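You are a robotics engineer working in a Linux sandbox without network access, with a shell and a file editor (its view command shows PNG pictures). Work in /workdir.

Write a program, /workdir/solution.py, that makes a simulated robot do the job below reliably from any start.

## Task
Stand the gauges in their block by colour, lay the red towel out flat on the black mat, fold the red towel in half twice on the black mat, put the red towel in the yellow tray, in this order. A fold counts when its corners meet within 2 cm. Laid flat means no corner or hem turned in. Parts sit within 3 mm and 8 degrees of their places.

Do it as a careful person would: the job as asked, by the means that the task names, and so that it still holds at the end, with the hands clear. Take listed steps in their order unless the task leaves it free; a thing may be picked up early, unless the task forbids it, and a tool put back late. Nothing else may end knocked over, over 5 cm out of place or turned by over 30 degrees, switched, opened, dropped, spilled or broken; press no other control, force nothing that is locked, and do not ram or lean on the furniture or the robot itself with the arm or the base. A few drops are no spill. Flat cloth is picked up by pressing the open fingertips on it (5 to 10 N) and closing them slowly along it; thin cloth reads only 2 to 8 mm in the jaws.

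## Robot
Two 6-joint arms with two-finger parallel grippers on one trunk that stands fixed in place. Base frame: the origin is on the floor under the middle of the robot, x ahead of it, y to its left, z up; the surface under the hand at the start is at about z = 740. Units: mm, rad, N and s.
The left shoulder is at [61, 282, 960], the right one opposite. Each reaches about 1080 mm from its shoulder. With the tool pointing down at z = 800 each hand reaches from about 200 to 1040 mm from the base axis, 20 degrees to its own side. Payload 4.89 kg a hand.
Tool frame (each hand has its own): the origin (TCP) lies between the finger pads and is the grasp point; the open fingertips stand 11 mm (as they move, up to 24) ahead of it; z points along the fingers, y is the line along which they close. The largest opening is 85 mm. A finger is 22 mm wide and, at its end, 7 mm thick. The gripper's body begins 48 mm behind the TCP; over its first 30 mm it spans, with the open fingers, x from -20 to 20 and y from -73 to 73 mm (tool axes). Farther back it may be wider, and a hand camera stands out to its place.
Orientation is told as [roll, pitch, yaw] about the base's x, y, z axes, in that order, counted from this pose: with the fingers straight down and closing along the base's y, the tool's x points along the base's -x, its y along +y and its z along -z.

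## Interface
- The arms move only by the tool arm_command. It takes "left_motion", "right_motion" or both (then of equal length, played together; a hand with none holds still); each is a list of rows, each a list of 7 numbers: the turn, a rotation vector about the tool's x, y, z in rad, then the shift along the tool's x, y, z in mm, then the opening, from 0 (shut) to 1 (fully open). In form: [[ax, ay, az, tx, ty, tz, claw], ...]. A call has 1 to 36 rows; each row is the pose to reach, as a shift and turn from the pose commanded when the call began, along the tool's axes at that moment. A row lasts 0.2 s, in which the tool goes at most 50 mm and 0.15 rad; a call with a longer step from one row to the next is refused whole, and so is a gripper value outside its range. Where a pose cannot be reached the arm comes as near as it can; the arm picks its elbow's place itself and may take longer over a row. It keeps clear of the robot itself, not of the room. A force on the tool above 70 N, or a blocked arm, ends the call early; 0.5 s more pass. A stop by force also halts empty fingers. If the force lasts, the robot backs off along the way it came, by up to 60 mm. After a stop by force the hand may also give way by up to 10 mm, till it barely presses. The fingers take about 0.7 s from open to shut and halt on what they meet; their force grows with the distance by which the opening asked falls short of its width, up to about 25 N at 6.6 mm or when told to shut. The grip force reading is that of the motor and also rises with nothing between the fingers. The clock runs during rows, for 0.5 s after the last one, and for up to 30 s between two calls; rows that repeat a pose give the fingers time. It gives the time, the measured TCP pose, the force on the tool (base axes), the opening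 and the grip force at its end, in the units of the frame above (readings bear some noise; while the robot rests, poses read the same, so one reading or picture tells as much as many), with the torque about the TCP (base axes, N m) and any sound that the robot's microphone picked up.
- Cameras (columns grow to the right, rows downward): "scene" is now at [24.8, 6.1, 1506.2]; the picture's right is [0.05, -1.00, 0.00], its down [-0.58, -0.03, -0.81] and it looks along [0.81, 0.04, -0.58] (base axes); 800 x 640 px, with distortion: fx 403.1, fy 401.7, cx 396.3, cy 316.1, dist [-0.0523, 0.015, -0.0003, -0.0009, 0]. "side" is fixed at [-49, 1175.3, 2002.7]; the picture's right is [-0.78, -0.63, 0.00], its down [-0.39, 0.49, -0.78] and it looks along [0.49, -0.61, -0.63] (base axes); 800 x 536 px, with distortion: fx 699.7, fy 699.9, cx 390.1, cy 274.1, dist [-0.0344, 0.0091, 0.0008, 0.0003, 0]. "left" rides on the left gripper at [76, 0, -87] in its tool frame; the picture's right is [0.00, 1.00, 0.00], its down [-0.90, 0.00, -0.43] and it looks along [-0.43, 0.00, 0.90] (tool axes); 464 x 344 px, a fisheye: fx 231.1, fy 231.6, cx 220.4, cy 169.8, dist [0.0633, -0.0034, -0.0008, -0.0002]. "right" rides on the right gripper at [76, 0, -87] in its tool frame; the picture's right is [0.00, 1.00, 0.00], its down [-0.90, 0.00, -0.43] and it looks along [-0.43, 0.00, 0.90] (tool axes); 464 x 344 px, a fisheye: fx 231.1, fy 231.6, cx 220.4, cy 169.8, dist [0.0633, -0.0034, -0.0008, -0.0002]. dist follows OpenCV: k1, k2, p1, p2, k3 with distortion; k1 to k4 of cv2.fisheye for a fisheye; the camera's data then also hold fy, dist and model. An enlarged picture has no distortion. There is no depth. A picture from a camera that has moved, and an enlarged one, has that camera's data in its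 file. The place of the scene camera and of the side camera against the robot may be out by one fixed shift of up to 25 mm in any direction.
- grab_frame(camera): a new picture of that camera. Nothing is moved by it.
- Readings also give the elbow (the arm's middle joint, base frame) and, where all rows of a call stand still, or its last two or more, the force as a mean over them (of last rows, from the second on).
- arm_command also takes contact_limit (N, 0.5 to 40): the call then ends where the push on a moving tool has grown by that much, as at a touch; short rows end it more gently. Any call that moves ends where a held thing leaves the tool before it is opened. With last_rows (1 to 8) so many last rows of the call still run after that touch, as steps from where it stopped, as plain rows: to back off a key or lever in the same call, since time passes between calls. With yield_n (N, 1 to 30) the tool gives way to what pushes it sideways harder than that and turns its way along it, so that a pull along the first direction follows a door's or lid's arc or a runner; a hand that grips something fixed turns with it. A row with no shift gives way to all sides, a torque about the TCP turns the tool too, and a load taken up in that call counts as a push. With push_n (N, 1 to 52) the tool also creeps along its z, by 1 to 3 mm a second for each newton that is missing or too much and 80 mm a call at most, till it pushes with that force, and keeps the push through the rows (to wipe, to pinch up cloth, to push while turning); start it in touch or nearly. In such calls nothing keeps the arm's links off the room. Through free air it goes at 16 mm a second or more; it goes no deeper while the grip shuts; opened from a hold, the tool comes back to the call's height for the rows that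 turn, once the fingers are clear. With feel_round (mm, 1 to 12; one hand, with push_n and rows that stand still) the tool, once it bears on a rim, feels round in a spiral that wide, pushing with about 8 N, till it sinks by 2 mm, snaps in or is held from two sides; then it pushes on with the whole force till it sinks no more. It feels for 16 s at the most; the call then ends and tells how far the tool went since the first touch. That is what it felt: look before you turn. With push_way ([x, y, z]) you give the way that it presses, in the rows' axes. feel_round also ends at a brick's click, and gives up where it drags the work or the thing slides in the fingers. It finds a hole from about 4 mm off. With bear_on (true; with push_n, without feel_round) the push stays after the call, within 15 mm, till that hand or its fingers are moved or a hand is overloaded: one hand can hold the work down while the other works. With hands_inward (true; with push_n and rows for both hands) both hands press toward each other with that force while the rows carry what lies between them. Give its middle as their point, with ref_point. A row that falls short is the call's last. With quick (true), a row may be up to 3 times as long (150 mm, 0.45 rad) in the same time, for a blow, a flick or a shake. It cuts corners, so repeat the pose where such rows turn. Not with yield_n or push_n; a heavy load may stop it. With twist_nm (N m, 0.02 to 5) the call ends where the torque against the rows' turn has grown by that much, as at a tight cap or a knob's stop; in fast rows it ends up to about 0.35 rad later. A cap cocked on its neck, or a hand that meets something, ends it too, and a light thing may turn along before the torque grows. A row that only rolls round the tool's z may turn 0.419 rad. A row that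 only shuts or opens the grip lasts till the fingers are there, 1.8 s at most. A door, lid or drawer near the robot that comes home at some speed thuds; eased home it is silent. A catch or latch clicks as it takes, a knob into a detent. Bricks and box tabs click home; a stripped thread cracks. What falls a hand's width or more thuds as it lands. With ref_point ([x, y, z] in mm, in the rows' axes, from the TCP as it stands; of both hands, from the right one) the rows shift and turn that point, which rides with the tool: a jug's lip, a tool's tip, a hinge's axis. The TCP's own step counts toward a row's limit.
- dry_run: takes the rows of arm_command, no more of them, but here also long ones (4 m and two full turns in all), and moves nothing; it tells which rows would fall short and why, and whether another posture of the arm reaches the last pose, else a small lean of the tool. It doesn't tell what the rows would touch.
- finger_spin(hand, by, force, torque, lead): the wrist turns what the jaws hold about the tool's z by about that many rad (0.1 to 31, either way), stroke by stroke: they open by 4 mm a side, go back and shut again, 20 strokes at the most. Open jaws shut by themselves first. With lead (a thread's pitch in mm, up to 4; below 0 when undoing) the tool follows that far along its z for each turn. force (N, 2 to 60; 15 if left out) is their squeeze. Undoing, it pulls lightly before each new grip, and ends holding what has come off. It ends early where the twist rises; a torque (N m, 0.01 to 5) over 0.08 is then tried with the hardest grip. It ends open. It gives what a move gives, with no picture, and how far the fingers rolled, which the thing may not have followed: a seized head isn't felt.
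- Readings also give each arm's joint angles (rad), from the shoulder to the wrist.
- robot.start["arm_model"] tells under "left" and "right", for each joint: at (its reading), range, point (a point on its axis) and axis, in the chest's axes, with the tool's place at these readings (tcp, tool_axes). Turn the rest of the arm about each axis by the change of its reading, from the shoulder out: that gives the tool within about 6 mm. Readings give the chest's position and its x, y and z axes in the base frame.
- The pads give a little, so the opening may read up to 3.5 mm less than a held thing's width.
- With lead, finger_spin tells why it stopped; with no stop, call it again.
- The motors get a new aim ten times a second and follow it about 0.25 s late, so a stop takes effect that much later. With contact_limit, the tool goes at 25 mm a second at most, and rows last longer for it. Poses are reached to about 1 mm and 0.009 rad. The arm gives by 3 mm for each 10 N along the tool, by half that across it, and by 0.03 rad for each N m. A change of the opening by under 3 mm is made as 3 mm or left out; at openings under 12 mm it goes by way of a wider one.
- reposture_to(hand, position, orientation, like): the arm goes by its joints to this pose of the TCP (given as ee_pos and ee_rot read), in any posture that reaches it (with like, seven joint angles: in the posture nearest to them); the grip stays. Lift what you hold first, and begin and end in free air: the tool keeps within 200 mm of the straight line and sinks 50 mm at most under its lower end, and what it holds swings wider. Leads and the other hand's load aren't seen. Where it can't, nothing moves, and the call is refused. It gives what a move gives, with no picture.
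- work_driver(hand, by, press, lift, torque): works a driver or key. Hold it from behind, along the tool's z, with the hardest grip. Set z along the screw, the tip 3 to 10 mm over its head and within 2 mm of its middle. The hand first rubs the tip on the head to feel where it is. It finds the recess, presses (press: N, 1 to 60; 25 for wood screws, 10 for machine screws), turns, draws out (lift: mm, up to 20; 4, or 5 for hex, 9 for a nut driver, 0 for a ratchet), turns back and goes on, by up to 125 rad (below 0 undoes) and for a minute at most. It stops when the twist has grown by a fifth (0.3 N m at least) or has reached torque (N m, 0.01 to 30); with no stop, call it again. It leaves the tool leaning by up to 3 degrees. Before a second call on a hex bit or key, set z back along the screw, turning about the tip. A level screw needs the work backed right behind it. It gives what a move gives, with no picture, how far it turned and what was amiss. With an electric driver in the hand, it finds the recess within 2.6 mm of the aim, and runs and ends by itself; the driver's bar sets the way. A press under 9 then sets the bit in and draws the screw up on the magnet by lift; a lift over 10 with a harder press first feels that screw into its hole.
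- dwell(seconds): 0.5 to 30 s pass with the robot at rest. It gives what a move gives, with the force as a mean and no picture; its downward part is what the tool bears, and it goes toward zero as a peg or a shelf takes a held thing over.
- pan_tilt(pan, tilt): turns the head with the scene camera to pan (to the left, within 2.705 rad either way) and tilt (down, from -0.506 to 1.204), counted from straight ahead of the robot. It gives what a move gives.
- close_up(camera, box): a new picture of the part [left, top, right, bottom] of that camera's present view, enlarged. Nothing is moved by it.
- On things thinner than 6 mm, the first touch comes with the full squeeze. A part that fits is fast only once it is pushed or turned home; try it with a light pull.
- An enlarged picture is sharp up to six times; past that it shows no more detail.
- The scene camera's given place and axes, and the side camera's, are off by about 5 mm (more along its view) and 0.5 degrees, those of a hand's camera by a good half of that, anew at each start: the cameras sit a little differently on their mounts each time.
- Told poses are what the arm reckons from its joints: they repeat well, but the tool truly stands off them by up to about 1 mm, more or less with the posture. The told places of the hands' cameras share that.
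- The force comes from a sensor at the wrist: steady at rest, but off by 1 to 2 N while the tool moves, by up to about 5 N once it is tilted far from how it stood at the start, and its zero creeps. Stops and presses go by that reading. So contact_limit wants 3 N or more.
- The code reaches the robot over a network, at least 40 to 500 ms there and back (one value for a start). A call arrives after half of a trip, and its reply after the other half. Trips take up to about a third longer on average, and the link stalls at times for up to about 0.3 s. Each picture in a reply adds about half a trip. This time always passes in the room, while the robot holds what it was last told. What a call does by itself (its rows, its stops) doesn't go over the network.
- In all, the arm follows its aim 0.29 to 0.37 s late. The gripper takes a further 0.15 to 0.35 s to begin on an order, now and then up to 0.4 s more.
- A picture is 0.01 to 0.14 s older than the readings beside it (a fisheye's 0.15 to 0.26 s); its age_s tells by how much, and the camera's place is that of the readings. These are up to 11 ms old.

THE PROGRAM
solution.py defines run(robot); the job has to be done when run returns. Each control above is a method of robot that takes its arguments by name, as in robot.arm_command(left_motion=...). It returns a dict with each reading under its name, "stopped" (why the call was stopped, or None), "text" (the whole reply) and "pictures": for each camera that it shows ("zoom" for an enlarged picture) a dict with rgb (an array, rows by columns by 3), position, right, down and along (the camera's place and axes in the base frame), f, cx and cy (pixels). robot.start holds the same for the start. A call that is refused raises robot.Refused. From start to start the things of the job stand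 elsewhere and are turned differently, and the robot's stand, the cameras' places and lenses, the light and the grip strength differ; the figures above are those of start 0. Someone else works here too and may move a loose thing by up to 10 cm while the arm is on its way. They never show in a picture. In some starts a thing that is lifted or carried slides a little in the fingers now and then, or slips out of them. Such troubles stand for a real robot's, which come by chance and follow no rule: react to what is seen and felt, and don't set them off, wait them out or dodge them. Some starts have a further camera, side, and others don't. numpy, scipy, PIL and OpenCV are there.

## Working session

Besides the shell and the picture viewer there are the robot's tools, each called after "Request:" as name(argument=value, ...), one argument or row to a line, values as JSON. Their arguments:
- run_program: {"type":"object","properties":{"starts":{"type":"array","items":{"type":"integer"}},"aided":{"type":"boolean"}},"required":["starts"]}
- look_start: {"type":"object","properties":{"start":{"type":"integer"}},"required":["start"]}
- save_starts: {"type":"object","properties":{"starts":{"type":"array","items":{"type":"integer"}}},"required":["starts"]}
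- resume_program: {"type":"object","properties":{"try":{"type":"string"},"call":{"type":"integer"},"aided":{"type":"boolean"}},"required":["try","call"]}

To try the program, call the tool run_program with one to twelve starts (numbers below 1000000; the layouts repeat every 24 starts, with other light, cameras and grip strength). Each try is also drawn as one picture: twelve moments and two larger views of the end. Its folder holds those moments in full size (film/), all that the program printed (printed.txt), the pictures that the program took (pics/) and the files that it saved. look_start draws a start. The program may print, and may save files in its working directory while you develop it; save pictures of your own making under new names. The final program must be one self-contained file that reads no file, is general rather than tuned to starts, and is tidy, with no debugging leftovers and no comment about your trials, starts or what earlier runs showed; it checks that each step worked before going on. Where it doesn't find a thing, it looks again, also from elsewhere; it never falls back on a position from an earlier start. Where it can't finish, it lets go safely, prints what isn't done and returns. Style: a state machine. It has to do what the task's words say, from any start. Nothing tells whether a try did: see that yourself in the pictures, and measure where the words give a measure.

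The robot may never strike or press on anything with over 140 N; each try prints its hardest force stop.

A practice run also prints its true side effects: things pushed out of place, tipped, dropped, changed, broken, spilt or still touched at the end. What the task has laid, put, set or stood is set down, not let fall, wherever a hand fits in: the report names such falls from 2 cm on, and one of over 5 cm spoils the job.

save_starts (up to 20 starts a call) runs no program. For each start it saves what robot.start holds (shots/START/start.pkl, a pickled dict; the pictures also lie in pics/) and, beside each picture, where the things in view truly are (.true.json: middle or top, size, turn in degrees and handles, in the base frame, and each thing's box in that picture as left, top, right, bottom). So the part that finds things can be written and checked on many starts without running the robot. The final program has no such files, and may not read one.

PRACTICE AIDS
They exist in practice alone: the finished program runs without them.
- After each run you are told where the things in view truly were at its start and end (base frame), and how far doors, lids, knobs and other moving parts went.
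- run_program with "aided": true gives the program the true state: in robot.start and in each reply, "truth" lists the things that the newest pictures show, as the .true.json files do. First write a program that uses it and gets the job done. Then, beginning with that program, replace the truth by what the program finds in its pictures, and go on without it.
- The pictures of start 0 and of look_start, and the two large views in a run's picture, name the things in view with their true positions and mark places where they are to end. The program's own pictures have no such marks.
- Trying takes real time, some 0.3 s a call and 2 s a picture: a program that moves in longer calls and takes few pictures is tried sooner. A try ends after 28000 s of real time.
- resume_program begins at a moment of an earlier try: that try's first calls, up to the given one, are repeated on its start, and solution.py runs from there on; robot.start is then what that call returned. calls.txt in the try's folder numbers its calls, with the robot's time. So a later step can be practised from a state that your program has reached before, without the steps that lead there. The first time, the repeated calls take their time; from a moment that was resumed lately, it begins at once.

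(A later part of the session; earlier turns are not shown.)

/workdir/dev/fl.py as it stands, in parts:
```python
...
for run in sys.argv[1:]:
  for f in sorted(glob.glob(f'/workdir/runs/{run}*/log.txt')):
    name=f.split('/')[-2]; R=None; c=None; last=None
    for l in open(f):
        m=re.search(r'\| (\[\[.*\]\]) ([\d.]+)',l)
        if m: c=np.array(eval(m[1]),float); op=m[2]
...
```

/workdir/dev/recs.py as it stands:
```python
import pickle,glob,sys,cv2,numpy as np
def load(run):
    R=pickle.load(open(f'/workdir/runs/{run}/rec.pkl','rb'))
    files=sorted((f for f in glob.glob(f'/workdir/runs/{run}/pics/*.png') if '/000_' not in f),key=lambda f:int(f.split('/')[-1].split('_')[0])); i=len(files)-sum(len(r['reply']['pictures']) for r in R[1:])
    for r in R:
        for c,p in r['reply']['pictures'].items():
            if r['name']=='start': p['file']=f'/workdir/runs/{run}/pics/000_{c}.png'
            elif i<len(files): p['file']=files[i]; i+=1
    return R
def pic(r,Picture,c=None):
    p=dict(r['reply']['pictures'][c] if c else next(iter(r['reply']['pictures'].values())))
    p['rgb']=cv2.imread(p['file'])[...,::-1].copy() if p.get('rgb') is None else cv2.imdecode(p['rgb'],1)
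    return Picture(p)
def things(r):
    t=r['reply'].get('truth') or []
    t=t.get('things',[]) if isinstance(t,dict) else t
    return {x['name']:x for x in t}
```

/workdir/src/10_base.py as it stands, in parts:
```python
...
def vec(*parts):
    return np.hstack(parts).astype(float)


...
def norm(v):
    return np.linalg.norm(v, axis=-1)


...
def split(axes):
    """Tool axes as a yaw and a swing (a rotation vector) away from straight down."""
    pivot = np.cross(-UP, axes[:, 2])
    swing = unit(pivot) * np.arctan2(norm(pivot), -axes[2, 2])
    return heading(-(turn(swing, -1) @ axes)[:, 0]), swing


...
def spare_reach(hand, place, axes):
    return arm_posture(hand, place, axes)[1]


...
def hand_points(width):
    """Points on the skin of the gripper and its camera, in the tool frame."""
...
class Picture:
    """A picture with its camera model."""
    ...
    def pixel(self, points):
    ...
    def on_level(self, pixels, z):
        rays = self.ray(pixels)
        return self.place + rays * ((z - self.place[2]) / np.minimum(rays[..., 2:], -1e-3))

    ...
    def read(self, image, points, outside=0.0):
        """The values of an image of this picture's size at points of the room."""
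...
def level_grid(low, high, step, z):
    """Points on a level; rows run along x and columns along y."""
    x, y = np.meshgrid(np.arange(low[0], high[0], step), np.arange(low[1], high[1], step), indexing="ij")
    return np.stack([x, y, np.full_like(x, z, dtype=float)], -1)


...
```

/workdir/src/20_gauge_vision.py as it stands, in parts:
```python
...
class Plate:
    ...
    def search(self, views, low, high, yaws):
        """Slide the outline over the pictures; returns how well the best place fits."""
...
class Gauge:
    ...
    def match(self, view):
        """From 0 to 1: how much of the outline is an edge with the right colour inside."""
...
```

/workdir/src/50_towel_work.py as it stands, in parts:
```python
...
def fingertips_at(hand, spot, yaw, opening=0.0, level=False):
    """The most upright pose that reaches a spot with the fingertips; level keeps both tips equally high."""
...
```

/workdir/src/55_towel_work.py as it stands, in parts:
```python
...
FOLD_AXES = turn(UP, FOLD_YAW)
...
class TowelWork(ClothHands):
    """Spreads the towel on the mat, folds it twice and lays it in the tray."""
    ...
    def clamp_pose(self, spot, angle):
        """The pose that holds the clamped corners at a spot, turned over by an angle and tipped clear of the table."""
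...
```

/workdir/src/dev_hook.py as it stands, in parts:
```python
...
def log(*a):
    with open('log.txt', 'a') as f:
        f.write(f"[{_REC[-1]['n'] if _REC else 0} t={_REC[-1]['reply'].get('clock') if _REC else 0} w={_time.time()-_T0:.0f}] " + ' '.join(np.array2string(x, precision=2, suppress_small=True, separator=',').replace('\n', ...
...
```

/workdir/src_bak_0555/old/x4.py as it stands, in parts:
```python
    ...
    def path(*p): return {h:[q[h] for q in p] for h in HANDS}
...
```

View /workdir/dev/v.png

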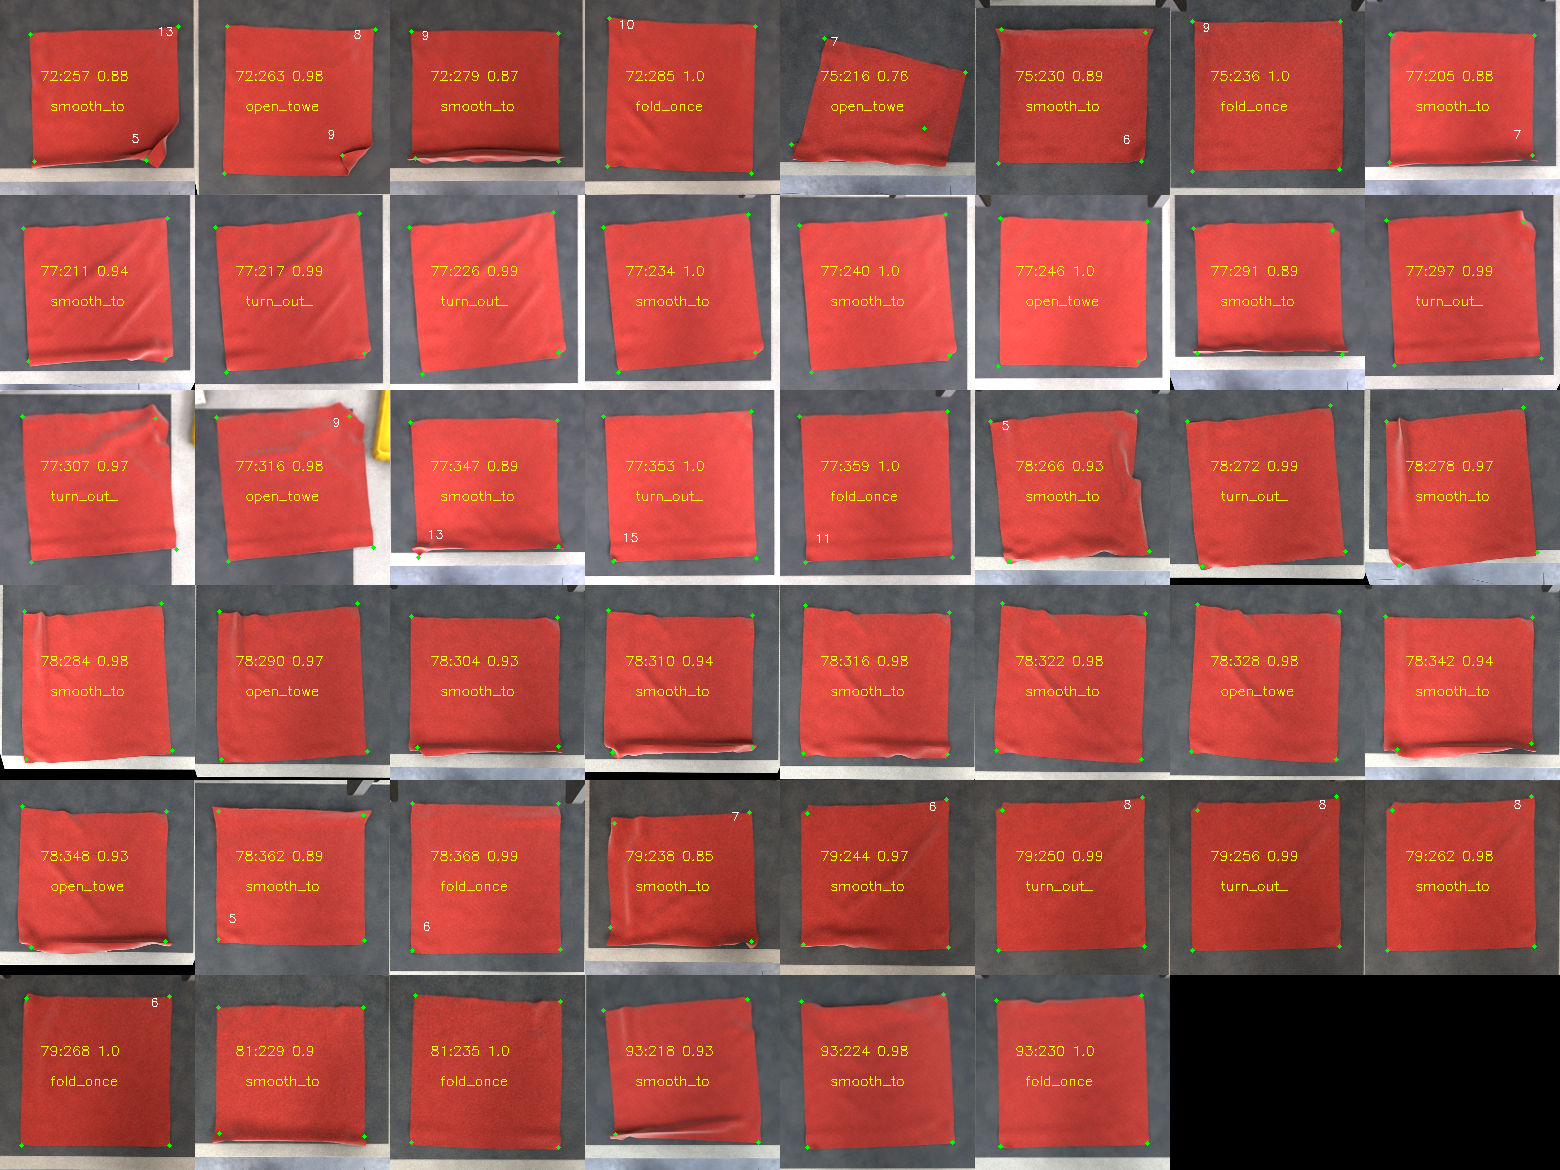

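```bash
cd /workdir
cat > /tmp/t1.py <<'EOF'
import sys; sys.path[:0]=['/workdir']
import numpy as np, solution as S
from scipy.spatial import cKDTree
class T: edge=600.
old=((0.0, 12, 0.15), (0.05, 40, 0.7), (0.15, 68, 1.15), (0.3, 98, 1.45), (0.5, 115, 1.8), (0.7, 95, 2.25),(0.85, 62, 2.7), (0.95, 34, 3.0), (1.0, 18, np.pi))
new=((0.0, 16, 0.15), (0.05, 40, 0.7), (0.15, 68, 1.15), (0.3, 95, 1.5), (0.5, 98, 1.95), (0.65, 74, 2.4),(0.8, 44, 2.8), (0.9, 26, 3.0), (1.0, 15, np.pi))
for y in (-200,-120,-50):
  for C,dz in ((old,8),(new,-4)):
    corner=S.vec(572,y,742); held=np.array([S.vec(596,y+6,742),corner+S.FOLD_AXES@(138,22,0)]); mid=corner+S.FOLD_AXES@(0,164,0); ac=S.FOLD_AXES[:,1]
    ways=2*((mid-held)@ac)[:,None]*ac; s=''
    for sh,up,an in C:
        near,far=held+ways*sh+S.UP*up
        p,a,_=S.TowelWork.clamp_pose(T,near,an); q,b=S.fingertips_at('right',far+S.UP*dz,S.FOLD_YAW+np.pi/2-an)
        A=S.hand_points(0)@a.T+p; B=S.hand_points(0)@b.T+q
        s+=' %2.0f°/%3.0f/%3.0f'%(np.degrees(np.arcsin(-a[2,2])),cKDTree(A).query(B)[0].min(),S.spare_reach('left',p,a))
    print(y,s)
EOF
python3 /tmp/t1.py; grep -h "\] tray" runs/045_start7[2-6]/log.txt | cut -c1-140 | head -24; grep -h "edge" runs/045_start*/log.txt | sed 's/.*edge//' | tr '\n' ' '
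```

```text
-200   3°/ 79/ 54 15°/ 86/111 22°/ 92/214 24°/ 91/300 23°/ 91/276 18°/ 89/268 13°/ 79/158 31°/ 60/173 40°/ 46/201
-200   3°/ 70/ 54 15°/ 78/111 22°/ 84/214 24°/ 83/302 22°/ 84/277 16°/ 78/250 25°/ 68/190 36°/ 52/203 48°/ 32/244
-120   3°/ 79/ 78 15°/ 86/141 22°/ 92/257 24°/ 91/255 23°/ 91/224 18°/ 89/199 13°/ 79/ 98 31°/ 59/126 40°/ 44/161
-120   3°/ 70/ 78 15°/ 78/141 22°/ 84/257 24°/ 83/254 22°/ 84/227 16°/ 78/181 25°/ 68/134 36°/ 52/157 48°/ 30/210
-50   3°/ 79/107 15°/ 86/177 22°/ 92/247 24°/ 91/207 23°/ 91/184 18°/ 89/139 13°/ 76/ 52 31°/ 58/ 91 40°/ 43/131
-50   3°/ 70/107 15°/ 78/177 22°/ 84/247 24°/ 83/206 22°/ 84/190 16°/ 78/121 25°/ 67/ 90 36°/ 50/122 48°/ 30/183
[23 t=None w=60] tray [1007.5,-388.5] [283.,255.] 0.00 True [999.0, -385.0, 744.0]
[308 t=None w=1991] tray [1006.5,-398.5] [298.,254.] -0.00 True [999.0, -385.0, 744.0]
[313 t=None w=2098] tray [1029.5,-398.5] [208.  ,297.98] 0.00 True [999.0, -385.0, 744.0]
[318 t=None w=2137] tray [1007.5,-389. ] [283.,256.] 0.00 True [999.0, -385.0, 744.0]
[404 t=None w=3245] tray [1006.5,-399. ] [254.,298.] 0.00 True [999.0, -385.0, 744.0]
[409 t=None w=3321] tray [1030.06,-399.03] [298.38,208.03] -0.55 True [999.0, -385.0, 744.0]
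[415 t=None w=3358] tray [1007.5 ,-388.97] [283.  ,255.94] 0.00 True [999.0, -385.0, 744.0]
[975 t=None w=9094] tray [1006.5 ,-398.97] [254.,298.] 0.00 True [999.0, -385.0, 744.0]
[980 t=None w=9168] tray [1028.5,-399.4] [210.  ,298.86] 0.00 True [999.0, -385.0, 744.0]
[986 t=None w=9201] tray [1007.51,-388.99] [256.  ,282.97] -0.03 True [999.0, -385.0, 744.0]
[23 t=None w=64] tray [1092.88,-365.83] [276.47,251.1 ] 1.95 True [1087.0, -376.0, 744.0]
[261 t=None w=1830] tray [1093.95,-384.3 ] [258.73,284.81] 1.64 True [1087.0, -376.0, 744.0]
[266 t=None w=1944] tray [1112.03,-383.58] [223.29,284.65] 1.63 True [1087.0, -376.0, 744.0]
[23 t=None w=68] tray [1057.14,-361.12] [269.33,264.81] 20.37 True [1053.0, -366.0, 744.0]
[244 t=None w=1583] tray [1057.73,-377.75] [253.29,297.09] 19.71 True [1053.0, -366.0, 744.0]
[249 t=None w=1693] tray [1066.96,-370.58] [230.85,289.65] 19.71 True [1053.0, -366.0, 744.0]
[23 t=None w=64] tray [1092.74,-265.81] [276.33,275.4 ] 31.11 True [1079.0, -261.0, 744.0]
[258 t=None w=1871] tray [1083.58,-274.67] [255.63,298.16] 30.85 True [1079.0, -261.0, 744.0]
[263 t=None w=1957] tray [1082.84,-275.08] [256.34,298.43] 30.80 True [1079.0, -261.0, 744.0]
[23 t=None w=62] tray [1082.9 ,-422.44] [281.82,265.95] 7.81 True [1073.0, -411.0, 744.0]
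[252 t=None w=1502] tray [1082.43,-421.1 ] [254.49,288.6 ] 7.70 True [1073.0, -411.0, 744.0]
[257 t=None w=1597] tray [1089.98,-420.11] [238.74,288.72] 7.69 True [1073.0, -411.0, 744.0]
 599.00  599.50  598.50  600.00  600.00  598.50  599.00  600.50  598.00  598.50  599.50  599.50 
```

```bash
cd /workdir && cat > dev/pt.py <<'EOF'
"""packets in the tray: pt.py runs..."""
import sys,glob,re,numpy as np,cv2; sys.path[:0]=['/workdir','/workdir/dev']
import recs, solution as S
tiles=[]; px=300; half=170
for run in sys.argv[1:]:
  for f in sorted(glob.glob(f'/workdir/runs/{run}*/log.txt')):
    name=f.split('/')[-2]; R=None; c=None
    for l in open(f):
        m=re.search(r'\| (\[\[.*\]\])',l)
        if m: c=np.array(eval(m[1]),float)
        m=re.match(r'\[(\d+) [^\]]*\] tray .*(\[[^\[]*\])$',l.strip())
        if m: p=np.array(eval(m[2]))
        m=re.match(r'\[(\d+) [^\]]*\] stowed',l)
        if not m: continue
        R=R or recs.load(name); n=int(m[1])
        z=dict(R[n]['reply']['pictures']['zoom']); z['rgb']=cv2.imread(z['file'])[:,:,::-1]; v=S.Picture(z); st=2*half/px
        g=S.level_grid(p[:2]-half,p[:2]+half-1e-3,st,750); im=np.clip(v.read(v.rgb,g)[::-1,::-1,::-1]*1.2,0,255).astype(np.uint8).copy()
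        for q in c:
            q=((v.on_level(v.pixel(q),750)-g[-1,-1])/-st)[1::-1]; cv2.circle(im,tuple(q.astype(int)),2,(0,255,0),-1)
        cv2.putText(im,f"{name[-3:]}:{n} e{np.linalg.norm(c[:,None]-c,axis=2).max():.0f}",(2,14),0,0.5,(255,0,0),1); tiles.append(im[:px,:px])
tiles+=[np.zeros_like(tiles[0])]*(-len(tiles)%4)
cv2.imwrite('/workdir/dev/v.png',np.vstack([np.hstack(tiles[i:i+4]) for i in range(0,len(tiles),4)]))
EOF
python3 dev/pt.py 045_start
```

```text
(no output)
```

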